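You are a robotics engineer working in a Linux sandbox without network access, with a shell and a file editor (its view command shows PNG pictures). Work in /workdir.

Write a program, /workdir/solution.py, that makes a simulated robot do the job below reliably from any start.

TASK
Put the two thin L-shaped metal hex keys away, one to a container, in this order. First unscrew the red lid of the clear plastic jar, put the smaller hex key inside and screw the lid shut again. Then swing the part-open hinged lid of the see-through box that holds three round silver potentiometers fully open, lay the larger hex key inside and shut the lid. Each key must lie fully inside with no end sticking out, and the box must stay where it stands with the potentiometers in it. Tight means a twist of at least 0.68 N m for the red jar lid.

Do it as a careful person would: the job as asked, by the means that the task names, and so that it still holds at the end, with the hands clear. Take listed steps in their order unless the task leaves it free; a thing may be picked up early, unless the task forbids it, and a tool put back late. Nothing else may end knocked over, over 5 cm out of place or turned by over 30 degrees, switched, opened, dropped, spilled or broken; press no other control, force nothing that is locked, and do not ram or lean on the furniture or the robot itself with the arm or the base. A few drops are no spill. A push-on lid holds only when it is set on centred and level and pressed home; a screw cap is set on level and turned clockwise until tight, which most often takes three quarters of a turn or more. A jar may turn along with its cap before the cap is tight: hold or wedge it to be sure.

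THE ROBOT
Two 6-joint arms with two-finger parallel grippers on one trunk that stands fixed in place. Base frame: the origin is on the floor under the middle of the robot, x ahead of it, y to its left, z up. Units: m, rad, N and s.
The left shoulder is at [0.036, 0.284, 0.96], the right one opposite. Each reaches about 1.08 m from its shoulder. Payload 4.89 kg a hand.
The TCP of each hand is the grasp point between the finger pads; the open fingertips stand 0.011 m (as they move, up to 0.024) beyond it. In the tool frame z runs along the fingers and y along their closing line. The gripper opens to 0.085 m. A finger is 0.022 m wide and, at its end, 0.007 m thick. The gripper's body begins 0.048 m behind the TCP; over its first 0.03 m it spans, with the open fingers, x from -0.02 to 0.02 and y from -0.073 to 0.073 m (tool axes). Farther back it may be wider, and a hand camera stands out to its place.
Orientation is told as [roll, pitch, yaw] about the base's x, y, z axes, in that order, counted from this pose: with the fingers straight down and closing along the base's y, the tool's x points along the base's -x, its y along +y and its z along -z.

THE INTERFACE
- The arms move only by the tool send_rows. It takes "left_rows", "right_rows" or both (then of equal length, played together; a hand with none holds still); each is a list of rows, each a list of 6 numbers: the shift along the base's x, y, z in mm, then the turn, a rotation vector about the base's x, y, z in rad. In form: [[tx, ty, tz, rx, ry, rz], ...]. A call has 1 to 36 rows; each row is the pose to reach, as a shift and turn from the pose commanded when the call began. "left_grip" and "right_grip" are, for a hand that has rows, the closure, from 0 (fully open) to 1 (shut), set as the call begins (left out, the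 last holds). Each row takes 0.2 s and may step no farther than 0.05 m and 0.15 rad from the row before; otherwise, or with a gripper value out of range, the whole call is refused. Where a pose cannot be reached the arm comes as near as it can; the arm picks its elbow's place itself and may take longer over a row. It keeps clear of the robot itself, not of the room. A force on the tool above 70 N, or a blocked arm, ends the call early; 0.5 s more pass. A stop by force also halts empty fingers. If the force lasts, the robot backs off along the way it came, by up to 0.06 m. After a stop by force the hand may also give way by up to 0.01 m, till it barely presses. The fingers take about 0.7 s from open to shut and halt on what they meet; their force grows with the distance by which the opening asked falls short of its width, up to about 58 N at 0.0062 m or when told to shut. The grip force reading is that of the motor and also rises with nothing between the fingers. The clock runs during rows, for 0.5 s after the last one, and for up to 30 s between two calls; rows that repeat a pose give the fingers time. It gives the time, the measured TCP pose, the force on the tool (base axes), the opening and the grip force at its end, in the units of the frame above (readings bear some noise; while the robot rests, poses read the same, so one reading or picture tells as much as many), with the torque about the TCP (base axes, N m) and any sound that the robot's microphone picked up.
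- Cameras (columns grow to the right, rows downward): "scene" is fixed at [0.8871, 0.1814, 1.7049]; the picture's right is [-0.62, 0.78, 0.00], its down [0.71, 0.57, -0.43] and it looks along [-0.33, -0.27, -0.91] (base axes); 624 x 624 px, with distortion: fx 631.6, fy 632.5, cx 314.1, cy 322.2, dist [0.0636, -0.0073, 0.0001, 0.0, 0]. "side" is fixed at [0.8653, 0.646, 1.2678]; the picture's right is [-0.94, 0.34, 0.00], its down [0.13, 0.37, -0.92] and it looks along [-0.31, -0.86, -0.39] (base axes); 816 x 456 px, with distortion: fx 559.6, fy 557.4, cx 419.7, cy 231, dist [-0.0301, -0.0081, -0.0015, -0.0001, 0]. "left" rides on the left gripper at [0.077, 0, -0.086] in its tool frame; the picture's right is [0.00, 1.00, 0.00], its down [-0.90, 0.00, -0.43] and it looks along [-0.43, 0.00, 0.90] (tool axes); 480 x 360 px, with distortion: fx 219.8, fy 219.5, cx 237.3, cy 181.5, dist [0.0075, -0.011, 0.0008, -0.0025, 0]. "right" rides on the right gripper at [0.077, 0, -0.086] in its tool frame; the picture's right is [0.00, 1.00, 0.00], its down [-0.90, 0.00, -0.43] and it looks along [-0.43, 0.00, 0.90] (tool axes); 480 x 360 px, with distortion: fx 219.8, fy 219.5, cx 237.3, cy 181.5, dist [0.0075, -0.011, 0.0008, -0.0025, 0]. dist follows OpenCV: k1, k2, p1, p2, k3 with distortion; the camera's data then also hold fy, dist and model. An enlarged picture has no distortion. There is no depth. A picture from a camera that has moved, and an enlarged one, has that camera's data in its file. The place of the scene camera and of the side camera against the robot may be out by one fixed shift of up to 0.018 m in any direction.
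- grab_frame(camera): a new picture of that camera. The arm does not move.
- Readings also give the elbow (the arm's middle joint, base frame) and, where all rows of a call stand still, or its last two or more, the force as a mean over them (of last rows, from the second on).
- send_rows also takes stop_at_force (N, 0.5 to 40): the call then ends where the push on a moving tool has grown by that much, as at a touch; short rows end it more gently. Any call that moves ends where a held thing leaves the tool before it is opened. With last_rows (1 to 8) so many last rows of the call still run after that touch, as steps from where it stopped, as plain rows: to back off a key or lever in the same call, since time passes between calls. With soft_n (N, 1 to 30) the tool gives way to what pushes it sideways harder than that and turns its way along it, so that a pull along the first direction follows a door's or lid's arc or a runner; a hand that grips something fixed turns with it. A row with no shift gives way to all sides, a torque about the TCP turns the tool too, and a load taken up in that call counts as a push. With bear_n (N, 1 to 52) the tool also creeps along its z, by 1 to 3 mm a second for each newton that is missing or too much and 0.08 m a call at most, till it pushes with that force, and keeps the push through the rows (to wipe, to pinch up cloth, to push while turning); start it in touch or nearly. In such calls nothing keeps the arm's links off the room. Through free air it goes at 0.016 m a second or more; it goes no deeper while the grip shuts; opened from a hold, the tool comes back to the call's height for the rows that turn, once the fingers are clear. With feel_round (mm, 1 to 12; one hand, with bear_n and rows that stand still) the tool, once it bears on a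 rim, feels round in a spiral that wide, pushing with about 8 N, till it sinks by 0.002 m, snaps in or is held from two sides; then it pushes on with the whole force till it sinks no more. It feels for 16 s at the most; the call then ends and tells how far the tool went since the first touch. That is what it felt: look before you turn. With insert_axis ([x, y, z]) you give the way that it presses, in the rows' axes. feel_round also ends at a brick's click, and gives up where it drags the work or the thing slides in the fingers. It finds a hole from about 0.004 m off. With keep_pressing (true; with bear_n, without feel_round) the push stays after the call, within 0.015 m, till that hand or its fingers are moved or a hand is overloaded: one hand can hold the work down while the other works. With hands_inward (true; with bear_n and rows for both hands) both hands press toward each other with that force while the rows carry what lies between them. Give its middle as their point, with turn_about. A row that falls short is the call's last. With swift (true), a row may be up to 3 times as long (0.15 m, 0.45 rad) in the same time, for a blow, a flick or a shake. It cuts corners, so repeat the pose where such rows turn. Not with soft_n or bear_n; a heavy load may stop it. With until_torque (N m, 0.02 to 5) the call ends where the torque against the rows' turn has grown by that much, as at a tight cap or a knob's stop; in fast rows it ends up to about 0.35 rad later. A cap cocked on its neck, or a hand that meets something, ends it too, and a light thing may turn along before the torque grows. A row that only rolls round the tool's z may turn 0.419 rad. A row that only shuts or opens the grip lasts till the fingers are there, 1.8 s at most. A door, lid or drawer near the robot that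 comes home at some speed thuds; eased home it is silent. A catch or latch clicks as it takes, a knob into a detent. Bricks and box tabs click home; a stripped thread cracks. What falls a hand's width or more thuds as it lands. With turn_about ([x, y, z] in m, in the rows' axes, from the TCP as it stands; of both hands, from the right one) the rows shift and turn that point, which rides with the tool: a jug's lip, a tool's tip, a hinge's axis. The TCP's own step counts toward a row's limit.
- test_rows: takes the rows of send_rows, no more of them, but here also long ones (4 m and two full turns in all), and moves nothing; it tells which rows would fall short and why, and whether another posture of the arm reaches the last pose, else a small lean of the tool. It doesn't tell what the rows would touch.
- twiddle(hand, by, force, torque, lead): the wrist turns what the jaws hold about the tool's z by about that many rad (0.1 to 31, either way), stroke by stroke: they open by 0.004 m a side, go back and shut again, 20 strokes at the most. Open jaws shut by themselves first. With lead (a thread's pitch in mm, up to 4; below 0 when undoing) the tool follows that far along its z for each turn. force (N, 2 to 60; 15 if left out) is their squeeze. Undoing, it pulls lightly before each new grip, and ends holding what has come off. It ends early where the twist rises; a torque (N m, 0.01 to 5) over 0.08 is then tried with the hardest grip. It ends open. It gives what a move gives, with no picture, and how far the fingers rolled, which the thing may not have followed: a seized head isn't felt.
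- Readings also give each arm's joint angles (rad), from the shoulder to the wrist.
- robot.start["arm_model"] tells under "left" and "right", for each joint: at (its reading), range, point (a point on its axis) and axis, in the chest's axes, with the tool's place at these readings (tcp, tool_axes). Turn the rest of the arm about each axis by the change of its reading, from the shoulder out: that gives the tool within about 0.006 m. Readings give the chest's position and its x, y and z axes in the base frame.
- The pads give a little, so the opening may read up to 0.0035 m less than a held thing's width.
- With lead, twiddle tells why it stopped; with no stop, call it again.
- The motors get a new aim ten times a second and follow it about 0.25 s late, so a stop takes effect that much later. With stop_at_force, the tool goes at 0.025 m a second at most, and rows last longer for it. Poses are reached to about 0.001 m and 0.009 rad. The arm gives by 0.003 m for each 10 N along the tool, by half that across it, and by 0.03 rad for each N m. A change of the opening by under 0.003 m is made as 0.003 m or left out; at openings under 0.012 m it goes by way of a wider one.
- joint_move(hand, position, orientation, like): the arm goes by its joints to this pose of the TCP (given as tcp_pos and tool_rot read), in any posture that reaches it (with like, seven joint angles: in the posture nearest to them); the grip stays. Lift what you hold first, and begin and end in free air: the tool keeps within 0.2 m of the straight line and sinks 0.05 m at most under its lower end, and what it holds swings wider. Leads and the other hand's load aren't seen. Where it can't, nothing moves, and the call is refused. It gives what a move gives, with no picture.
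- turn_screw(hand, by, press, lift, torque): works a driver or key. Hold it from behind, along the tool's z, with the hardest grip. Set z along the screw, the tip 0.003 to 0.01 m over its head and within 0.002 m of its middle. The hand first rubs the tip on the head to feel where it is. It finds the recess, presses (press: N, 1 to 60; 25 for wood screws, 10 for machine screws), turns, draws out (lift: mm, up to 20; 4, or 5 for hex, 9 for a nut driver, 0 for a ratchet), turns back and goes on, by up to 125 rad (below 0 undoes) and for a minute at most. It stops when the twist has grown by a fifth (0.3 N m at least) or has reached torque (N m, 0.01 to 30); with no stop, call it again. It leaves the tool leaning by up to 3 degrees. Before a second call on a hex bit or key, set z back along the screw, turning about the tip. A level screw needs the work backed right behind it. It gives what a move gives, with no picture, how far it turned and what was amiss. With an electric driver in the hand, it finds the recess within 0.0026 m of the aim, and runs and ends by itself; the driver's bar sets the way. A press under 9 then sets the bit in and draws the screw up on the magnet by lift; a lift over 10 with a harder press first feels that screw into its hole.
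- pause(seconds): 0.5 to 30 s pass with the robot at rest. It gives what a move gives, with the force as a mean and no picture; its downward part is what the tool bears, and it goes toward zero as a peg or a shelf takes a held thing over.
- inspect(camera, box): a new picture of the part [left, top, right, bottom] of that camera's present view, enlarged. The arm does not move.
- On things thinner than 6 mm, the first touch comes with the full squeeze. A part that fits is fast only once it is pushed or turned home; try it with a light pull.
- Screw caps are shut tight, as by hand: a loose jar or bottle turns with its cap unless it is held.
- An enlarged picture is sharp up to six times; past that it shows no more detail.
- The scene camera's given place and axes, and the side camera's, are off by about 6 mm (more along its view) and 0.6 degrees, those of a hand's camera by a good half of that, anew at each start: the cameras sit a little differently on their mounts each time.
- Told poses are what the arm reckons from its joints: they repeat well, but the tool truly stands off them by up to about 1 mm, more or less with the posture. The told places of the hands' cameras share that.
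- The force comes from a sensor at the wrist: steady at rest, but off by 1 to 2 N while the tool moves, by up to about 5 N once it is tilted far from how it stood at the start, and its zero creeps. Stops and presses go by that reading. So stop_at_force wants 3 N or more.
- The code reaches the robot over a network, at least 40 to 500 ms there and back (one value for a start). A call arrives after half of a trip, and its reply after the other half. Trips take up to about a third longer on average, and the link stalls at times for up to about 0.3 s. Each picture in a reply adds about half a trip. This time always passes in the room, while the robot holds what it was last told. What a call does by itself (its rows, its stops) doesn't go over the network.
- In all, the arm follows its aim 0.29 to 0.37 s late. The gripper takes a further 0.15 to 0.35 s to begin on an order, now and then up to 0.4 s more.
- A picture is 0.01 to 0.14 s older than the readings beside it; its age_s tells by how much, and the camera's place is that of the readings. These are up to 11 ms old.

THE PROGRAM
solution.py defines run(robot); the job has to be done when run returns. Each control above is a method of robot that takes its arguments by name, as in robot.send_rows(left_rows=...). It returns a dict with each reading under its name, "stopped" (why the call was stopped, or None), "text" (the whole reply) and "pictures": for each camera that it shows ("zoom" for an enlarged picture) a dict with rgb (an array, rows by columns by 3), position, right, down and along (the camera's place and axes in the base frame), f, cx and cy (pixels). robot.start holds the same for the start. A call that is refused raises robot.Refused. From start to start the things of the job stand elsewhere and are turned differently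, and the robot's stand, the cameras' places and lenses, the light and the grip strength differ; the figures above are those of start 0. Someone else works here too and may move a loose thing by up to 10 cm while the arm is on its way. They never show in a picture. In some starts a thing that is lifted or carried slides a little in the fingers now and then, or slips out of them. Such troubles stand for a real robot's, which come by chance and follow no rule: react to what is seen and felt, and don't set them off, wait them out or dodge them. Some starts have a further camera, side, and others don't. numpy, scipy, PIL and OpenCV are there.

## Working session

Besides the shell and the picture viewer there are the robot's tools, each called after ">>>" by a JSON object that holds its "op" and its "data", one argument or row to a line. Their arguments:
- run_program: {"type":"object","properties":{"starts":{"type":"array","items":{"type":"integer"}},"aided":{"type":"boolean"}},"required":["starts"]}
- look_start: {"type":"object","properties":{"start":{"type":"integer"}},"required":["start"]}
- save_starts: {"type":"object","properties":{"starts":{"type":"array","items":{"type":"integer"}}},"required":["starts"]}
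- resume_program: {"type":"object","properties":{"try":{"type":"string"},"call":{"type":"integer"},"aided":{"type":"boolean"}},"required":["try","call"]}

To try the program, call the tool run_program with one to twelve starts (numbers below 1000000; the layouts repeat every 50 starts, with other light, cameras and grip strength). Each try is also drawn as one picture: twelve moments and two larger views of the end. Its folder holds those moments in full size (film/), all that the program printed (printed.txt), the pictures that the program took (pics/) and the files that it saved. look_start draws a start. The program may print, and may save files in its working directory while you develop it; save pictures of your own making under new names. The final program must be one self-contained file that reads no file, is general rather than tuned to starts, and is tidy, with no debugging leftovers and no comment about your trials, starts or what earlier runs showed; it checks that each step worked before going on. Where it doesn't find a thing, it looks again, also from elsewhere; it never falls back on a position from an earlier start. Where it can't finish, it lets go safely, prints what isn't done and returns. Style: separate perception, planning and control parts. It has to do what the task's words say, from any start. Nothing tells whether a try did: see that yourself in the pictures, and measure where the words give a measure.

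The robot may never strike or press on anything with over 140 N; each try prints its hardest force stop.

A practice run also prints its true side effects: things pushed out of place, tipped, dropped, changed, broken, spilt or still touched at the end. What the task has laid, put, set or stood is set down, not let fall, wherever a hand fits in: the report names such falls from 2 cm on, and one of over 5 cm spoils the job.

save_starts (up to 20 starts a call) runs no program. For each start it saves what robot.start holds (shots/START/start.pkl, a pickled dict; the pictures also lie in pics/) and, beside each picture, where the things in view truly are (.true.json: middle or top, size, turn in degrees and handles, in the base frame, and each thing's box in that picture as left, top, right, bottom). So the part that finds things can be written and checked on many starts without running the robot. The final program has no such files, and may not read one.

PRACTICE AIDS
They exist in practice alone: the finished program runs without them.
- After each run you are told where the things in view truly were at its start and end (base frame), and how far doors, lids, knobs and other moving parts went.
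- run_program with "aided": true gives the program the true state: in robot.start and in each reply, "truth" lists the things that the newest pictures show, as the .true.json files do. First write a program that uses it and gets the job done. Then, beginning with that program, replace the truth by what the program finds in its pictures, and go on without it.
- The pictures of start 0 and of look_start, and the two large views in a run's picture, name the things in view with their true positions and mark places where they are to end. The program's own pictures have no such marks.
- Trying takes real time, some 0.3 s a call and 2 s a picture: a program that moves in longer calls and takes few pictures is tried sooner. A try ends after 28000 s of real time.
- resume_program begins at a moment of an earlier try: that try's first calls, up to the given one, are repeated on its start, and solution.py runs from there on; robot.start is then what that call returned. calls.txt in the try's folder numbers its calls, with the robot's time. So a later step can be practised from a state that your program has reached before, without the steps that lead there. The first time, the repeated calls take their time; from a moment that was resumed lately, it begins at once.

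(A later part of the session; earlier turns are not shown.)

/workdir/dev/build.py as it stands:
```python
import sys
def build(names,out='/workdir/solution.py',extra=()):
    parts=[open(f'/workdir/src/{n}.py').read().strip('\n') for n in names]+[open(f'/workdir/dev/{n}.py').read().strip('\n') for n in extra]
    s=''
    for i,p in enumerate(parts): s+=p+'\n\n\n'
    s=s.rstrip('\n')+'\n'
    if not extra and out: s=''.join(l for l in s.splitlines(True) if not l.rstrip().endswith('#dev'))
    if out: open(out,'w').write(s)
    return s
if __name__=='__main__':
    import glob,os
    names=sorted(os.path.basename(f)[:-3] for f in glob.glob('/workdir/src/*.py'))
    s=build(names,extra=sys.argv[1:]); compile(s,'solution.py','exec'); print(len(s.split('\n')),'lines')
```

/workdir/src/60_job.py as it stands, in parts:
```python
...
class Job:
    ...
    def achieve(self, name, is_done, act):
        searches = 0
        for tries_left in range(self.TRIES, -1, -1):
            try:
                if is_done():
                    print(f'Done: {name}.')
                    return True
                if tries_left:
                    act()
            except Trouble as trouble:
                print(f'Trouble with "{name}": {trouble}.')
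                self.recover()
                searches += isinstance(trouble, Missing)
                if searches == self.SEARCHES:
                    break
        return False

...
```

```bash
cd /workdir && head -3 /tmp/ma.txt; export OMP_NUM_THREADS=1 OPENBLAS_NUM_THREADS=1 MOVE=1; (SLIP=0.2 python -u dev/mock.py $(seq 50 74) > /tmp/ma.txt 2>&1 &  sleep 3; SLIP=0.2 python -u dev/mock.py $(seq 75 99) > /tmp/mb.txt 2>&1; wait); cat /tmp/ma.txt /tmp/mb.txt | sed 's/Trouble with//g' | cut -c1-330
```

```text
0 198 calls 51 pics 1730 rows 12s 2  
1 168 calls 38 pics 1463 rows 9s 2  
2 181 calls 46 pics 1527 rows 11s 2  
50 234 calls 64 pics 2024 rows 15s 2  ['MOVED 83 [ 0.781 -0.206  0.86 ]', ' "put the small key into the jar": the jar has been moved.']
51 165 calls 40 pics 1425 rows 9s 2  ['MOVED 61 [ 0.856 -0.156  0.86 ]']
52 191 calls 45 pics 1685 rows 12s 2  ['MOVED 129 [ 0.87  -0.116  0.86 ]']
53 205 calls 48 pics 1825 rows 11s 2  ['MOVED 81 [ 0.787 -0.115  0.86 ]', ' "put the small key into the jar": the jar has been moved.']
54 189 calls 46 pics 1793 rows 11s 2  ['MOVED 62 [ 0.834 -0.18   0.86 ]']
55 206 calls 48 pics 1957 rows 14s 2  
56 188 calls 46 pics 1734 rows 12s 2  ['MOVED 64 [ 0.702 -0.223  0.86 ]']
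57 194 calls 51 pics 1626 rows 13s 2  ['MOVED 20 [ 0.758 -0.195  0.86 ]']
58 98 calls 37 pics 925 rows 10s 1  ['MOVED 66 [ 0.808 -0.127  0.86 ]', ' "screw the jar shut": the hands find no room at the jar.', ' "screw the jar shut": the hands find no room at the jar.', ' "screw the jar shut": the hands find no room at the jar.', ' "screw the jar shut": the hands find no room at the jar.', ' "screw the j
59 220 calls 54 pics 1899 rows 14s 2  ['MOVED 82 [ 0.878 -0.168  0.86 ]', ' "put the small key into the jar": the jar has been moved.']
60 37 calls 25 pics 467 rows 6s 0  ['MOVED 31 [ 0.918 -0.151  0.86 ]', ' "open the jar": the jar is not where it was.', ' "open the jar": the hands find no room at the jar.', ' "open the jar": the hands find no room at the jar.', ' "open the jar": the hands find no room at the jar.', ' "open the jar": the hands find no room at t
61 170 calls 40 pics 1532 rows 8s 2  ['MOVED 63 [ 0.685 -0.211  0.86 ]']
62 136 calls 78 pics 1121 rows 16s 0  ['MOVED 64 [ 0.779 -0.234  0.86 ]', ' "put the small key into the jar": no free way for the right arm to [ 0.719 -0.251  0.936].', ' "put the small key into the jar": no free way for the right arm to [ 0.719 -0.251  0.936].', ' "put the small key into the jar": no free way for the right arm 
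63 344 calls 95 pics 2738 rows 23s 0  ['MOVED 64 [ 0.883 -0.096  0.86 ]', ' "put the small key into the jar": the right hand does not get into the jar.', ' "put the small key into the jar": the right hand does not get into the jar.', ' "put the small key into the jar": the right hand does not get into the jar.', ' "put the small
64 390 calls 101 pics 3004 rows 28s 0  ['MOVED 61 [ 0.938 -0.186  0.86 ]', ' "put the small key into the jar": the right hand does not get into the jar.', ' "put the small key into the jar": the right hand does not get into the jar.', ' "put the small key into the jar": the right hand does not get into the jar.', ' "put the smal
65 315 calls 91 pics 3038 rows 23s 0  ['MOVED 29 [ 0.754 -0.082  0.86 ]', "BUMP 29 -0.042 ['achieve', 'open_jar', 'hold_jar', 'go', '_travel']", ' "open the jar": the jar is not where it was.', ' "put the small key into the jar": the left hand finds no room at the jar lid.', ' "put the small key into the jar": the left hand find
66 205 calls 56 pics 1755 rows 12s 2  ['MOVED 95 [ 0.863 -0.107  0.86 ]', ' "put the small key into the jar": the jar has been moved.']
67 225 calls 62 pics 1933 rows 15s 2  ['MOVED 81 [ 0.78 -0.11  0.86]']
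68 340 calls 99 pics 2622 rows 27s 0  ['MOVED 65 [ 0.889 -0.128  0.86 ]', ' "put the small key into the jar": the right hand does not get into the jar.', ' "put the small key into the jar": the right hand does not get into the jar.', ' "put the small key into the jar": the right hand does not get into the jar.', ' "put the small
69 173 calls 40 pics 1584 rows 9s 2  ['MOVED 19 [ 0.685 -0.187  0.86 ]']
70 295 calls 93 pics 2632 rows 18s 1  ['MOVED 74 [ 0.815 -0.258  0.86 ]', "BUMP 74 -0.066 ['achieve', 'stow_small_key', 'lay_down', 'go', '_travel']", ' "put the small key into the jar": the jar has been moved.', ' "screw the jar shut": the hand finds no room at the jar lid.', ' "screw the jar shut": the hand finds no room at th
71 101 calls 39 pics 901 rows 8s 1  ['MOVED 95 [ 0.862 -0.25   0.86 ]', ' "screw the jar shut": the jar is not where it was.', ' "screw the jar shut": the hands find no room at the jar.', ' "screw the jar shut": the hands find no room at the jar.', ' "screw the jar shut": the hands find no room at the jar.', ' "screw the jar shu
72 224 calls 57 pics 2087 rows 14s 2  ['MOVED 96 [ 0.828 -0.22   0.86 ]']
73 378 calls 100 pics 3010 rows 24s 0  ['MOVED 86 [ 0.904 -0.034  0.86 ]', ' "put the small key into the jar": the jar has been moved.', ' "put the small key into the jar": the right hand does not get into the jar.', ' "put the small key into the jar": the right hand does not get into the jar.', ' "put the small key into the jar
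74 41 calls 25 pics 482 rows 7s 0  ['MOVED 31 [ 0.872 -0.246  0.86 ]', "BUMP 33 -0.064 ['run', 'achieve', 'open_jar', 'hold_jar', 'grip_across']", ' "open the jar": the left hand did not get hold of the jar.', "BUMP 34 -0.064 ['run', 'run', 'achieve', 'recover', 'unflip']", ' "open the jar": the hands find no room at the jar.', 
75 110 calls 30 pics 951 rows 13s 0  ['MOVED 75 [ 0.852 -0.199  0.86 ]', ' "put the small key into the jar": the jar has been moved.', 'UNREACH 108 [ 0.8   -0.36   0.914]', 'UNREACH 108 [ 0.806 -0.36   0.923]', 'UNREACH 108 [ 0.811 -0.36   0.931]', 'UNREACH 108 [ 0.817 -0.36   0.939]']
76 181 calls 45 pics 1596 rows 11s 2  ['MOVED 64 [ 0.724 -0.167  0.86 ]']
77 188 calls 43 pics 1723 rows 10s 2  ['MOVED 20 [ 0.809 -0.043  0.86 ]']
78 190 calls 48 pics 1645 rows 10s 2  ['MOVED 78 [ 0.824 -0.221  0.86 ]', ' "put the small key into the jar": the jar has been moved.']
79 187 calls 46 pics 1681 rows 11s 2  ['MOVED 24 [ 0.873 -0.21   0.86 ]']
80 206 calls 56 pics 1782 rows 12s 2  ['MOVED 92 [ 0.805 -0.229  0.86 ]', "BUMP 92 -0.065 ['achieve', 'stow_small_key', 'lay_down', 'go', '_travel']", "BUMP 96 -0.005 ['run', 'achieve', 'stow_small_key', 'lay_down', 'set_down']", ' "put the small key into the jar": the jar has been moved.']
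81 169 calls 40 pics 1465 rows 9s 2  ['MOVED 19 [ 0.88  -0.164  0.86 ]']
82 206 calls 55 pics 1799 rows 14s 2  ['MOVED 77 [ 0.675 -0.142  0.86 ]', ' "put the small key into the jar": the jar has been moved.']
83 188 calls 46 pics 1646 rows 12s 2  ['MOVED 81 [ 0.76  -0.134  0.86 ]']
84 116 calls 45 pics 1054 rows 12s 1  ['MOVED 75 [ 0.818 -0.026  0.86 ]', ' "put the small key into the jar": the jar has been moved.', ' "screw the jar shut": the hands find no room at the jar.', ' "screw the jar shut": the hands find no room at the jar.', ' "screw the jar shut": the hands find no room at the jar.', ' "screw th
85 194 calls 48 pics 1706 rows 11s 2  ['MOVED 78 [ 0.747 -0.177  0.86 ]', ' "put the small key into the jar": the jar has been moved.']
86 180 calls 44 pics 1560 rows 30s 1  ['MOVED 96 [ 0.805 -0.113  0.86 ]', ' "put the small key into the jar": the jar has been moved.', ' "screw the jar shut": no free way for the right arm to [ 0.45 -0.45  1.2 ].', 'Trouble in freeing the hands: no free way for the right arm to [ 0.45 -0.45  1.2 ].', 'Trouble in freeing the han
87 187 calls 48 pics 1630 rows 10s 2  ['MOVED 67 [ 0.747 -0.159  0.86 ]']
88 95 calls 37 pics 880 rows 10s 1  ['MOVED 61 [ 0.829 -0.305  0.86 ]', ' "screw the jar shut": the hands find no room at the jar.', ' "screw the jar shut": the hands find no room at the jar.', ' "screw the jar shut": the hands find no room at the jar.', ' "screw the jar shut": the hands find no room at the jar.', ' "screw the j
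89 206 calls 49 pics 1927 rows 13s 2  ['MOVED 92 [ 0.78  -0.097  0.86 ]']
90 207 calls 55 pics 1816 rows 14s 2  ['MOVED 75 [ 0.83  -0.225  0.86 ]', ' "put the small key into the jar": the jar has been moved.']
91 192 calls 48 pics 1741 rows 11s 2  ['MOVED 79 [ 0.878 -0.197  0.86 ]', ' "put the small key into the jar": the jar has been moved.']
92 187 calls 46 pics 1650 rows 10s 2  ['MOVED 63 [ 0.828 -0.086  0.86 ]']
93 173 calls 43 pics 1578 rows 9s 2  ['MOVED 97 [ 0.814 -0.093  0.86 ]', ' "screw the jar shut": the jar is not where it was.']
94 184 calls 46 pics 1682 rows 10s 2  ['MOVED 18 [ 0.8   -0.304  0.86 ]']
95 184 calls 46 pics 1650 rows 10s 2  ['MOVED 63 [ 0.703 -0.202  0.86 ]']
96 129 calls 45 pics 1172 rows 12s 1  ['MOVED 87 [ 0.887 -0.169  0.86 ]', ' "put the small key into the jar": the jar has been moved.', ' "screw the jar shut": the hands find no room at the jar.', ' "screw the jar shut": the hands find no room at the jar.', ' "screw the jar shut": the hands find no room at the jar.', ' "screw th
97 210 calls 54 pics 1909 rows 15s 2  ['MOVED 26 [ 0.757 -0.204  0.86 ]', ' "open the jar": the jar has been moved.']
98 187 calls 46 pics 1650 rows 11s 2  ['MOVED 65 [ 0.795 -0.107  0.86 ]']
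99 271 calls 83 pics 2331 rows 15s 1  ['MOVED 96 [ 0.739 -0.236  0.86 ]', ' "screw the jar shut": the left hand did not get hold of the jar.', ' "screw the jar shut": the hand finds no room at the jar lid.', ' "screw the jar shut": the hand finds no room at the jar lid.', ' "screw the jar shut": the hand finds no room at the jar
```

```bash
cd /workdir && python dev/build.py rec
```

```text
2205 lines
```

>>> {"op": "run_program", "data": {
  "starts": [1,2,3,4,9,10],
  "aided": true
}}

```text
start 1: the program ran to its end; ended at 547 s after 243 calls; force stops 0; side effects: none; picture: runs/022_start1/film.png
truly, at the start (base frame, m): plastic jar middle [0.87, -0.22, 0.903], turned -90.0 degrees; small hex key middle [0.76, -0.247, 0.862], turned -34.0 degrees; clear box lid middle [0.881, -0.02, 0.922], turned to 49.7 degrees (shut 0.0, open 120.0); large hex key middle [0.745, -0.002, 0.862], turned 77.0 degrees; clear parts box middle [0.87, -0.02, 0.878], turned -90.0 degrees; red jar lid middle [0.87, -0.22, 0.94], turned -90.0 degrees
truly, at the end (base frame, m): plastic jar middle [0.87, -0.221, 0.903], turned -92.0 degrees; small hex key middle [0.848, -0.216, 0.866], turned -48.0 degrees; clear box lid middle [0.869, -0.02, 0.898], turned to -0.0 degrees (shut 0.0, open 120.0); large hex key middle [0.879, -0.011, 0.877], turned -164.0 degrees; clear parts box middle [0.87, -0.02, 0.878], turned -90.0 degrees
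truly, parts that move: clear box lid turns from 0 (shut) to 120 (open) degrees: 49.7 at the start, -0 to 120 on the way, -0 at the end; long clamp handle turns from -540 (shut) to 1440 (open) degrees: -100 at the start, -100 to -100 on the way, -100 at the end; long clamp head slides from -40 (shut) to 39 (open) mm: 0 at the start, 0 to 0 on the way, 0 at the end; long clamp jaw slides from -3 (shut) to 8 (open) mm: -0.5 at the start, -0.5 to -0.5 on the way, -0.5 at the end; tape hook slides from 0 (shut) to 45 (open) mm: -0 at the start, -0 to -0 on the way, -0 at the end; potentiometer shaft turns from 0 (shut) to 300 (open) degrees: -0 at the start, -0 to -0 on the way, 0 at the end; potentiometer shaft turns from 0 (shut) to 300 (open) degrees: 0 at the start, 0 to 0 on the way, 0 at the end; potentiometer shaft turns from 0 (shut) to 300 (open) degrees: -0 at the start, -0 to -0 on the way, 0 at the end

start 2: the program ran to its end; ended at 615 s after 303 calls; force stops 0; side effects: none; picture: runs/022_start2/film.png
truly, at the start (base frame, m): plastic jar middle [0.82, -0.17, 0.903], turned -90.0 degrees; small hex key middle [0.715, -0.249, 0.862], turned 178.0 degrees; clear box lid middle [0.831, 0.03, 0.922], turned to 49.7 degrees (shut 0.0, open 120.0); large hex key middle [0.691, -0.086, 0.862], turned 3.0 degrees; clear parts box middle [0.82, 0.03, 0.878], turned -90.0 degrees
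truly, at the end (base frame, m): plastic jar middle [0.82, -0.172, 0.903], turned -92.0 degrees; small hex key middle [0.835, -0.18, 0.866], turned 120.0 degrees; clear box lid middle [0.819, 0.03, 0.901], turned to 5.7 degrees (shut 0.0, open 120.0); large hex key middle [0.779, 0.028, 0.879], turned 0.0 degrees; clear parts box middle [0.82, 0.03, 0.878], turned -90.0 degrees; vice jaw middle [0.621, 0.42, 0.812], slid to -0.0 (shut 0.0, open 0.1)
truly, parts that move: clear box lid turns from 0 (shut) to 120 (open) degrees: 49.7 at the start, 5.6 to 120 on the way, 5.7 at the end; long clamp head slides from -40 (shut) to 39 (open) mm: 0 at the start, 0 to 0 on the way, 0 at the end; long clamp jaw slides from -3 (shut) to 8 (open) mm: -0.5 at the start, -0.5 to -0.5 on the way, -0.5 at the end; vice jaw slides from 0 (shut) to 100 (open) mm: -0 at the start, -0 to -0 on the way, -0 at the end; tape hook slides from 0 (shut) to 45 (open) mm: -0 at the start, -0 to -0 on the way, -0 at the end; potentiometer shaft turns from 0 (shut) to 300 (open) degrees: -0 at the start, -0 to -0 on the way, 0 at the end; potentiometer shaft turns from 0 (shut) to 300 (open) degrees: 0 at the start, 0 to 0 on the way, 0 at the end; potentiometer shaft turns from 0 (shut) to 300 (open) degrees: -0 at the start, -0 to -0 on the way, 0 at the end

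start 3: the program ran to its end; ended at 527 s after 222 calls; force stops 0; side effects: none; picture: runs/022_start3/film.png
truly, at the start (base frame, m): plastic jar middle [0.82, -0.17, 0.903], turned -90.0 degrees; small hex key middle [0.91, -0.075, 0.862], turned 101.0 degrees; clear box lid middle [0.831, 0.03, 0.922], turned to 49.7 degrees (shut 0.0, open 120.0); large hex key middle [0.689, 0.03, 0.862], turned 92.0 degrees; clear parts box middle [0.82, 0.03, 0.878], turned -90.0 degrees; red jar lid middle [0.82, -0.17, 0.94], turned -90.0 degrees
truly, at the end (base frame, m): plastic jar middle [0.82, -0.171, 0.903], turned -92.0 degrees; small hex key middle [0.827, -0.175, 0.866], turned 42.0 degrees; clear box lid middle [0.819, 0.03, 0.898], turned to -0.0 degrees (shut 0.0, open 120.0); large hex key middle [0.817, 0.023, 0.877], turned 122.0 degrees; clear parts box middle [0.82, 0.03, 0.878], turned -90.0 degrees; long clamp handle middle [0.603, 0.627, 1.015], turned to -100.0 degrees (shut -540.0, open 1440.0); long clamp head middle [0.611, 0.62, 0.947], slid to 0.0 (shut -0.04, open 0.039); long clamp jaw middle [0.596, 0.63, 0.911], slid to -0.0005 (shut -0.003, open 0.008); vice jaw middle [0.621, 0.42, 0.812], slid to -0.0 (shut 0.0, open 0.1); long bass pickup middle [0.448, 0.816, 0.929], turned -90.0 degrees; black bass bridge middle [0.396, 0.778, 0.915], turned -87.0 degrees; tape hook middle [0.743, 0.352, 0.872], slid to -0.0 (shut 0.0, open 0.045)
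truly, parts that move: clear box lid turns from 0 (shut) to 120 (open) degrees: 49.7 at the start, -0 to 120 on the way, -0 at the end; long clamp handle turns from -540 (shut) to 1440 (open) degrees: -100 at the start, -100 to -100 on the way, -100 at the end; long clamp head slides from -40 (shut) to 39 (open) mm: 0 at the start, 0 to 0 on the way, 0 at the end; long clamp jaw slides from -3 (shut) to 8 (open) mm: -0.5 at the start, -0.5 to -0.5 on the way, -0.5 at the end; vice jaw slides from 0 (shut) to 100 (open) mm: -0 at the start, -0 to -0 on the way, -0 at the end; potentiometer shaft turns from 0 (shut) to 300 (open) degrees: -0 at the start, -0 to -0 on the way, 0 at the end; potentiometer shaft turns from 0 (shut) to 300 (open) degrees: 0 at the start, 0 to 0 on the way, 0 at the end; potentiometer shaft turns from 0 (shut) to 300 (open) degrees: -0 at the start, -0 to -0 on the way, 0 at the end

start 4: the program ran to its end; ended at 579 s after 228 calls; force stops 0; side effects: none; picture: runs/022_start4/film.png
truly, at the start (base frame, m): plastic jar middle [0.77, -0.22, 0.903], turned -90.0 degrees; small hex key middle [0.777, 0.095, 0.862], turned 19.0 degrees; clear box lid middle [0.781, -0.02, 0.922], turned to 49.7 degrees (shut 0.0, open 120.0); large hex key middle [0.768, 0.174, 0.862], turned 73.0 degrees; clear parts box middle [0.77, -0.02, 0.878], turned -90.0 degrees; red jar lid middle [0.77, -0.22, 0.94], turned -90.0 degrees; tape hook middle [0.693, 0.302, 0.872], slid to -0.0 (shut 0.0, open 0.045); small tape measure middle [0.715, 0.334, 0.873], turned -90.0 degrees; long clamp handle middle [0.553, 0.577, 1.015], turned to -100.0 degrees (shut -540.0, open 1440.0); vice jaw middle [0.571, 0.37, 0.812], slid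 to -0.0 (shut 0.0, open 0.1); long clamp head middle [0.561, 0.57, 0.947], slid to 0.0 (shut -0.04, open 0.039); potentiometer shaft middle [0.773, -0.05, 0.887], turned to -0.0 degrees (shut 0.0, open 300.0); volume potentiometer middle [0.77, -0.051, 0.873], turned -74.0 degrees; potentiometer shaft middle [0.773, -0.019, 0.887], turned to 0.0 degrees (shut 0.0, open 300.0); volume potentiometer middle [0.77, -0.02, 0.873], turned -82.0 degrees; long clamp jaw middle [0.546, 0.58, 0.911], slid to -0.0005 (shut -0.003, open 0.008)
truly, at the end (base frame, m): plastic jar middle [0.77, -0.221, 0.903], turned -91.0 degrees; small hex key middle [0.783, -0.209, 0.866], turned -158.0 degrees; clear box lid middle [0.769, -0.02, 0.898], turned to -0.0 degrees (shut 0.0, open 120.0); large hex key middle [0.769, -0.026, 0.874], turned 107.0 degrees; clear parts box middle [0.77, -0.02, 0.878], turned -90.0 degrees; long clamp handle middle [0.553, 0.577, 1.015], turned to -100.0 degrees (shut -540.0, open 1440.0); long clamp head middle [0.561, 0.57, 0.947], slid to 0.0 (shut -0.04, open 0.039); long clamp jaw middle [0.546, 0.58, 0.911], slid to -0.0005 (shut -0.003, open 0.008); long bass pickup middle [0.398, 0.766, 0.929], turned -90.0 degrees; vice jaw middle [0.571, 0.37, 0.812], slid to -0.0 (shut 0.0, open 0.1); long bar clamp middle [0.536, 0.594, 0.8], turned -90.0 degrees; oak routing template middle [0.497, 0.768, 0.912], turned -90.0 degrees; bass guitar body middle [0.505, 0.729, 0.893], turned -90.0 degrees; tape hook middle [0.693, 0.302, 0.872], slid to -0.0 (shut 0.0, open 0.045); small tape measure middle [0.715, 0.334, 0.873], turned -90.0 degrees
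truly, parts that move: clear box lid turns from 0 (shut) to 120 (open) degrees: 49.7 at the start, -0 to 119.7 on the way, -0 at the end; tape hook slides from 0 (shut) to 45 (open) mm: -0 at the start, -0 to -0 on the way, -0 at the end; long clamp handle turns from -540 (shut) to 1440 (open) degrees: -100 at the start, -100 to -100 on the way, -100 at the end; vice jaw slides from 0 (shut) to 100 (open) mm: -0 at the start, -0 to -0 on the way, -0 at the end; long clamp head slides from -40 (shut) to 39 (open) mm: 0 at the start, 0 to 0 on the way, 0 at the end; potentiometer shaft turns from 0 (shut) to 300 (open) degrees: -0 at the start, -0 to -0 on the way, 0 at the end; potentiometer shaft turns from 0 (shut) to 300 (open) degrees: 0 at the start, 0 to 0 on the way, 0 at the end; long clamp jaw slides from -3 (shut) to 8 (open) mm: -0.5 at the start, -0.5 to -0.5 on the way, -0.5 at the end

start 9: the program ran to its end; ended at 547 s after 247 calls; force stops 0; side effects: none; picture: runs/022_start9/film.png
truly, at the start (base frame, m): plastic jar middle [0.82, -0.17, 0.903], turned -90.0 degrees; small hex key middle [0.755, -0.269, 0.862], turned -82.0 degrees; clear box lid middle [0.831, 0.03, 0.922], turned to 49.7 degrees (shut 0.0, open 120.0); large hex key middle [0.869, 0.201, 0.862], turned 52.0 degrees; clear parts box middle [0.82, 0.03, 0.878], turned -90.0 degrees; red jar lid middle [0.82, -0.17, 0.94], turned -90.0 degrees
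truly, at the end (base frame, m): plastic jar middle [0.82, -0.171, 0.903], turned -91.0 degrees; small hex key middle [0.823, -0.187, 0.866], turned 83.0 degrees; clear box lid middle [0.819, 0.03, 0.898], turned to -0.0 degrees (shut 0.0, open 120.0); large hex key middle [0.817, 0.023, 0.877], turned 112.0 degrees; clear parts box middle [0.82, 0.03, 0.878], turned -90.0 degrees; long clamp handle middle [0.603, 0.627, 1.015], turned to -100.0 degrees (shut -540.0, open 1440.0); long clamp head middle [0.611, 0.62, 0.947], slid to 0.0 (shut -0.04, open 0.039); long clamp jaw middle [0.596, 0.63, 0.911], slid to -0.0005 (shut -0.003, open 0.008); vice jaw middle [0.621, 0.42, 0.812], slid to -0.0 (shut 0.0, open 0.1); long bass pickup middle [0.448, 0.816, 0.929], turned -90.0 degrees; black bass bridge middle [0.396, 0.778, 0.915], turned -87.0 degrees
truly, parts that move: clear box lid turns from 0 (shut) to 120 (open) degrees: 49.7 at the start, -0 to 120 on the way, -0 at the end; long clamp handle turns from -540 (shut) to 1440 (open) degrees: -100 at the start, -100 to -100 on the way, -100 at the end; long clamp head slides from -40 (shut) to 39 (open) mm: 0 at the start, 0 to 0 on the way, 0 at the end; long clamp jaw slides from -3 (shut) to 8 (open) mm: -0.5 at the start, -0.5 to -0.5 on the way, -0.5 at the end; vice jaw slides from 0 (shut) to 100 (open) mm: -0 at the start, -0 to -0 on the way, -0 at the end; potentiometer shaft turns from 0 (shut) to 300 (open) degrees: -0 at the start, -0 to -0 on the way, 0 at the end; potentiometer shaft turns from 0 (shut) to 300 (open) degrees: 0 at the start, 0 to 0 on the way, 0 at the end; potentiometer shaft turns from 0 (shut) to 300 (open) degrees: -0 at the start, -0 to -0 on the way, 0 at the end

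start 10: the program ran to its end; ended at 549 s after 230 calls; force stops 0; side effects: none; picture: runs/022_start10/film.png
truly, at the start (base frame, m): plastic jar middle [0.87, -0.17, 0.903], turned -90.0 degrees; small hex key middle [0.951, -0.012, 0.862], turned -152.0 degrees; clear box lid middle [0.881, 0.03, 0.922], turned to 49.7 degrees (shut 0.0, open 120.0); large hex key middle [0.943, 0.167, 0.862], turned -28.0 degrees; clear parts box middle [0.87, 0.03, 0.878], turned -90.0 degrees
truly, at the end (base frame, m): plastic jar middle [0.87, -0.171, 0.903], turned -92.0 degrees; small hex key middle [0.883, -0.182, 0.866], turned 105.0 degrees; clear box lid middle [0.869, 0.03, 0.898], turned to -0.0 degrees (shut 0.0, open 120.0); large hex key middle [0.865, 0.026, 0.874], turned 108.0 degrees; clear parts box middle [0.87, 0.03, 0.878], turned -90.0 degrees; vice jaw middle [0.671, 0.42, 0.812], slid to -0.0 (shut 0.0, open 0.1)
truly, parts that move: clear box lid turns from 0 (shut) to 120 (open) degrees: 49.7 at the start, -0 to 119.9 on the way, -0 at the end; long clamp handle turns from -540 (shut) to 1440 (open) degrees: -100 at the start, -100 to -100 on the way, -100 at the end; long clamp head slides from -40 (shut) to 39 (open) mm: 0 at the start, 0 to 0 on the way, 0 at the end; long clamp jaw slides from -3 (shut) to 8 (open) mm: -0.5 at the start, -0.5 to -0.5 on the way, -0.5 at the end; vice jaw slides from 0 (shut) to 100 (open) mm: -0 at the start, -0 to -0 on the way, -0 at the end; potentiometer shaft turns from 0 (shut) to 300 (open) degrees: -0 at the start, -0 to -0 on the way, 0 at the end; potentiometer shaft turns from 0 (shut) to 300 (open) degrees: 0 at the start, 0 to 0 on the way, 0 at the end;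 potentiometer shaft turns from 0 (shut) to 300 (open) degrees: -0 at the start, -0 to -0 on the way, 0 at the end
```

```bash
cd /workdir && ls && wc -l src/*.py && ls runs | tail -20 && cat runs/022_start2/out.txt | head -100
```

```text
dev
pics
runs
shots
solution.py
src
start0
    17 src/00_header.py
   117 src/10_geometry.py
   110 src/15_shapes.py
    78 src/20_view.py
    81 src/21_survey.py
    77 src/22_ground.py
    66 src/23_keys.py
    49 src/24_jar.py
    95 src/25_box.py
   102 src/26_sights.py
    66 src/30_chain.py
   180 src/31_routes.py
    66 src/32_layout.py
   154 src/33_keyplans.py
    92 src/34_lidplans.py
   125 src/40_control.py
    59 src/41_mover.py
   123 src/42_skills.py
   169 src/50_lookout.py
   301 src/60_job.py
  2127 total
018_start10
018_start2
018_start3
018_start4
018_start5
018_start6
018_start7
018_start8
018_start9
019_start1
019_start7
020_start4
020_start7
021_start4
022_start1
022_start10
022_start2
022_start3
022_start4
022_start9
#41 Done: find the things.
#49 holder sees [-1.7 -0.8 89. ]
#86 Done: open the jar.
#96 hover look 2.7 1.93
#124 changed 506
#124 Done: put the small key into the jar.
#131 holder sees [-3.  -0.3 69. ]
#158 bound in stroke 2
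#175 Done: screw the jar shut.
#177 flap 48.7
#186 flap 120.0
#186 Done: open the box.
#194 hover look None 2.12
#204 Trouble with "lay the large key into the box": the left hand did not get to [0.808 0.031 0.933]: stopped in row 4 (left hand): the held thing left the tool; the commanded pose is now the measured one.
#214 changed 206
#214 Done: lay the large key into the box.
#216 flap 120.0
#221 pressed at 0.044129904498638295
#224 flap 6.8
#228 pressed at 0.04399007410178768
#231 flap 6.6
#235 pressed at 0.044161328718297255
#238 flap 7.1
#242 pressed at 0.044250154425923616
#245 flap 6.5
#249 pressed at 0.043850012409106465
#252 flap 6.6
#256 pressed at 0.04399007410178768
#259 flap 7.0
#263 pressed at 0.043827691772892474
#266 flap 7.0
#270 pressed at 0.043790026692276274
#273 flap 6.6
#277 pressed at 0.04385007158281473
#280 flap 6.8
#284 pressed at 0.0438615773545481
#287 flap 6.5
#291 pressed at 0.044090216330132326
#294 flap 6.8
#298 pressed at 0.043778498043776204
#301 flap 6.5
#301 Not done: shut the box
#303 Done: draw the hands back.
```

```bash
cd /workdir && cat src/60_job.py
```

```text
# ======================================================================================
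# The job
# ======================================================================================

class Job:
    """The steps of the job. Each has a check that looks at how things stand, and is taken until that check passes."""
    TRIES, SEARCHES = 12, 3

    def __init__(self, rig, ground):
        self.layout = Layout(ground)
        self.mover = Mover(rig, self.layout)
        self.look = Lookout(rig, self.mover, self.layout)
        self.while_empty = {}
        self.twist, self.flap_pushes, self.flap_pressed = 0.0, 0, False

    # ---- Laying things down ----

    def leave_load(self, arm, floor):
        """Notes that what the hand carried lies below it now, on a floor of that height."""
        key, arm.load = arm.load.key, None
        if key:
            place, axes = arm.pose.times(key.pose)
            level = Pose(lift(place, floor + key.size.thick / 2), about_z(bearing(axes[:, 0])))
            self.layout.keys[key.size] = key._replace(pose=level)
        else:
            self.layout.lid = lift(arm.pose.p, floor + LID_HEIGHT)

    def lay_down(self, arm, pose, floor):
        self.mover.go(arm, pose.shifted(0.015 * UP))
        set_down(arm, pose)
        self.leave_load(arm, floor)
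        arm.nudge(0.035 * UP, step=0.01)

    def lay_aside(self, arm, taker):
        """Lays the load on a free spot where the taker can get at it."""
        layout, relief, key = self.layout, self.mover.relief(), arm.load.key
        pose = plan_handover(arm, key, taker, relief) if key else plan_lid_rest(arm, relief, layout.jar)
        self.lay_down(arm, pose, layout.ground.height)

    # ---- The jar ----

    def hold_jar(self):
        layout, mover = self.layout, self.mover
        hold = plan_hold(mover.arms, mover.relief('jar'), layout.jar)
        holder = hold.holder
        mover.flip(holder, hold.ready(layout.jar))
        holder.set_opening(FULL_OPENING)
        self.look.mind_the_jar(holder)
        mover.go(holder, hold.holding(layout.jar).backed(RUN_UP))
        seen = self.look.glance(holder, JAR, layout.jar)
        print('holder sees', seen and (1000 * (seen.centre - layout.jar)).round(1))  #dev
        if seen is None or apart(seen.centre, layout.jar) > 0.008:
            raise Trouble('the jar is not where it was')
        aside = heading(hold.way + math.pi / 2)
        layout.jar = layout.jar + aside * dot(seen.centre - layout.jar, aside)
        holder.move(hold.holding(layout.jar).backed(RUN_UP))
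        if holder.move(hold.holding(layout.jar), 0.005, stop_at_force=5.0):
            raise Trouble('the hand met something on its way to the jar')
        grip_across(holder, 2 * JAR_RADIUS, 'jar')
        self.look.jar()
        return hold

    def reach_for_lid(self, arm, grip):
        """Brings the open fingers down about the lid, after a last look at it."""
        arm.set_opening(FULL_OPENING)
        self.mover.go(arm, grip.shifted(0.035 * UP))
        if self.look.seems_moved(arm, self.layout.lid):
            raise Trouble('the jar lid is not where it was')
        come_down(arm, grip)

    def jar_is_open(self):
        self.look.jar()
        return not self.layout.jar_covered

    def open_jar(self):
        hold = self.hold_jar()
        self.reach_for_lid(hold.turner, hold.turning(self.layout.lid, 0.0))
        unscrew(hold.turner)
        self.layout.lid = None
        lift_off(hold.turner, LID_LOAD)
        self.lay_aside(hold.turner, hold.turner)
        self.mover.unflip(hold.holder)

    def jar_is_shut(self):
        self.look.jar()
        return self.layout.jar_covered and self.twist > TIGHTEN_TO

    def shut_jar(self):
        layout, mover = self.layout, self.mover
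        if layout.jar_covered:
            self.open_jar()
        hold = self.hold_jar()
        turner, seat = hold.turner, hold.turning(layout.jar + (SHUT_JAR_HEIGHT + 0.003) * UP, 1.0)
        self.look.loose_lid()
        cost, grip = plan_lid_grip(turner, mover.relief('lid'), layout.lid, bearing(-seat.R[:, 0]))
        if np.isinf(cost):
            raise Trouble('the hand finds no room at the jar lid')
        self.reach_for_lid(turner, grip)
        grip_across(turner, 2 * LID_RADIUS, 'jar lid')
        layout.lid = None
        lift_off(turner, LID_LOAD)
        mover.go(turner, seat.shifted(0.024 * UP))
        seat_lid(turner, seat.p[2])
        turner.load, layout.lid = None, seat.p
        screw_on(turner, seat)
        self.twist = tighten(turner)
        turner.set_opening(FULL_OPENING)
        turner.nudge(0.04 * UP, step=0.01)
        mover.unflip(hold.holder)

    # ---- The keys ----

    def takers(self, place):
        """The arms that reach down from straight above a place, the nearest first."""
        arms = sorted(self.mover.arms, key=lambda arm: apart(arm.chain.base, place))
        return [arm for arm in arms if arm.chain.solve(Pose(place + 0.13 * UP, hand_axes(0.0)))[0][2] > 0.45] or arms[:1]

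    def pick_up(self, size, takers):
        """Pinches the key, after a last look from just above it, by a taker if that is not much harder; tells the arm."""
        key, mover = self.layout.keys[size], self.mover
        on_lid = ['lid'] if key.pose.p[2] > self.layout.ground.height + LID_HEIGHT / 2 else []
        grasps = plan_grasps(mover.arms, mover.relief(size, *on_lid), key)
        if not grasps:
            raise Trouble(f'no hand gets at the {size.name}')
        grasp = min(grasps, key=lambda grasp: grasp.cost + 1.5 * (grasp.arm not in takers))
        self.look.mind_the_jar(self.look.arm)
        grasp.arm.set_opening(grasp.opening)
        mover.go(grasp.arm, at_level(grasp.arm, grasp.pose, grasp.pose.p[2] + 2 * HOVER))
        seen = self.look.glance(grasp.arm, KeySight(size), key.middle)
        print('hover look', seen and (1000 * length(seen.line() - key.line()).max()).round(1), round(grasp.cost, 2))  #dev
        if not (seen and seen.is_like(key, 0.005)):
            seen = self.look.key(size)
        if not seen.is_like(key, 0.005):
            raise Trouble(f'the {size.name} has been moved')
        grasp = grasp._replace(pose=grasp.pose.shifted(seen.middle - key.middle))
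        mover.go(grasp.arm, grasp.pose.shifted(HOVER * UP))
        del self.layout.keys[size]
        pinch(grasp)
        return grasp.arm

    def fetch_key(self, size, container):
        """Gets the key into a hand that reaches the container, which has just been looked into; tells the arm."""
        takers, snapshot = self.takers(container), self.look.latest
        self.look.key(size)
        self.while_empty[size] = snapshot
        arm = self.pick_up(size, takers)
        if arm not in takers:
            self.lay_aside(arm, takers[0])
            self.look.key(size)
            arm = self.pick_up(size, takers)
        return arm

    def key_is_in(self, size, floor, half):
        """Has the key come to lie in the level rectangle about the pose of a container's floor?"""
        if size not in self.while_empty or (size in self.layout.keys and self.look.key_is_near_its_place(size)):
            return False
        if self.look.shows_something_new(self.while_empty[size], floor, half):
            self.layout.keys.pop(size, None)
            return True
        was_let_in = size not in self.layout.keys
        return was_let_in and not self.look.key_is_anywhere(size)

    def small_key_is_stowed(self):
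        floor = Pose(self.layout.jar + JAR_FLOOR * UP, np.eye(3))
        return self.key_is_in(SMALL_KEY, floor, np.array([NECK_RADIUS, NECK_RADIUS]))

    def stow_small_key(self):
        """The key goes by way of the lid's top, where the fingers get a hold of it that is fit for the high way."""
        layout, mover = self.layout, self.mover
        self.look.loose_lid()
        self.look.jar()
        arm = self.fetch_key(SMALL_KEY, layout.jar)
        lay, grasp = plan_regrip(arm, arm.load.key, mover.relief('lid'), layout.lid)
        self.lay_down(arm, lay, layout.lid[2])
        arm.set_opening(grasp.opening)
        self.look.mind_the_jar(arm)
        mover.go(arm, grasp.pose.backed(HOVER))
        del layout.keys[SMALL_KEY]
        take_by_the_end(grasp)
        poses = plan_into_jar(arm, mover.relief(), grasp.held, layout.jar)
        mover.go(arm, poses[0])
        if self.look.seems_moved(arm, layout.jar_top):
            raise Trouble('the jar has been moved')
        let_in(arm, poses)

    def large_key_is_stowed(self):
        return self.key_is_in(LARGE_KEY, self.layout.box.pose.shifted(POT_HEIGHT * UP), BOX_HALF)

    def stow_large_key(self):
        layout, mover = self.layout, self.mover
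        self.look.box()
        arm = self.fetch_key(LARGE_KEY, layout.box.pose.p)
        poses = plan_into_box(arm, mover.relief(), arm.load.key, layout.box)
        mover.go(arm, poses[0])
        let_in(arm, poses)

    # ---- The box ----

    def push_flap(self, arm, poses):
        arm.set_opening(0.0)
        self.mover.go(arm, poses[0])
        if arm.follow(poses[1:]):
            raise Trouble('the hand met something at the lid of the box')

    def box_is_open(self):
        self.look.box()
        print('flap', round(math.degrees(self.layout.box.angle), 1))  #dev
        return self.flap_pushes > 0 and self.layout.box.angle > FLAP_OPEN - radians(6)

    def open_box(self):
        layout, mover = self.layout, self.mover
        beyond = radians(1.5) * min(self.flap_pushes, 3)
        self.push_flap(*plan_flap_opening(mover.arms, mover.relief('flap'), layout.box, beyond))
        self.flap_pushes += 1
        layout.box = layout.box._replace(angle=FLAP_OPEN)

    def box_is_shut(self):
        self.look.box()
        print('flap', round(math.degrees(self.layout.box.angle), 1))  #dev
        return self.flap_pressed and self.layout.box.angle < radians(6)

    def shut_box(self):
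        layout, mover = self.layout, self.mover
        arm, poses = plan_flap_closing(mover.arms, mover.relief('flap'), layout.box)
        self.push_flap(arm, poses)
        arm.touch_down(0.02, 5.0)
        print('pressed at', arm.pose.apply([PAD_HALF_WIDTH, 0, fingertip(0)])[2] - layout.ground.height)  #dev
        self.flap_pressed = True
        arm.nudge(0.04 * UP, step=0.01)
        layout.box = layout.box._replace(angle=0.0)

    # ---- Taking the steps ----

    def free_hand(self, arm, on_the_spot):
        """Lays down what the hand carries, or notes where it was lost, and draws the hand back from the bench."""
        bench = self.layout.ground.height
        if arm.load:
            arm.rest()
            if arm.holds_load and not on_the_spot:
                return self.lay_aside(arm, arm)
            if arm.holds_load:
                arm.touch_down(arm.pose.p[2] - bench)
            self.leave_load(arm, bench)
        if arm.pose.p[2] < bench + 0.11:
            if arm.opening > 0.001:
                arm.set_opening(min(arm.opening + 0.012, FULL_OPENING))
            arm.move(arm.pose.backed(0.04), 0.01)

    def recover(self):
        """Brings both arms into a state from which any step can begin."""
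        for on_the_spot in (False, False, True):
            try:
                for arm in self.mover.free_arms:
                    self.free_hand(arm, on_the_spot)
                for arm in self.mover.arms:
                    if arm.flipped:
                        self.mover.unflip(arm)
                return
            except Trouble as trouble:
                print(f'Trouble in freeing the hands: {trouble}.')

    def achieve(self, name, is_done, act):
        searches = 0
        for tries_left in range(self.TRIES, -1, -1):
            try:
                if is_done():
                    print(f'Done: {name}.')
                    return True
                if tries_left:
                    act()
            except Trouble as trouble:
                print(f'Trouble with "{name}": {trouble}.')
                self.recover()
                searches += isinstance(trouble, Missing)
                if searches == self.SEARCHES:
                    break
        return False

    def run(self):
        steps = [('find the things', lambda: len(self.layout.keys) == 2, self.look.everything),
                 ('open the jar', self.jar_is_open, self.open_jar),
                 ('put the small key into the jar', self.small_key_is_stowed, self.stow_small_key),
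                 ('screw the jar shut', self.jar_is_shut, self.shut_jar),
                 ('open the box', self.box_is_open, self.open_box),
                 ('lay the large key into the box', self.large_key_is_stowed, self.stow_large_key),
                 ('shut the box', self.box_is_shut, self.shut_box)]
        while steps and self.achieve(*steps[0]):
            steps.pop(0)
        if steps:
            print('Not done:', ', '.join(name for name, _, _ in steps))
        self.achieve('draw the hands back', lambda: all(map(self.mover.parked, self.mover.arms)), self.mover.park)


def run(robot):
    rig = Rig(robot)
    try:
        ground = survey(rig)
    except Trouble as trouble:
        print(f'Nothing is done: {trouble}.')
        return
    Job(rig, ground).run()
```

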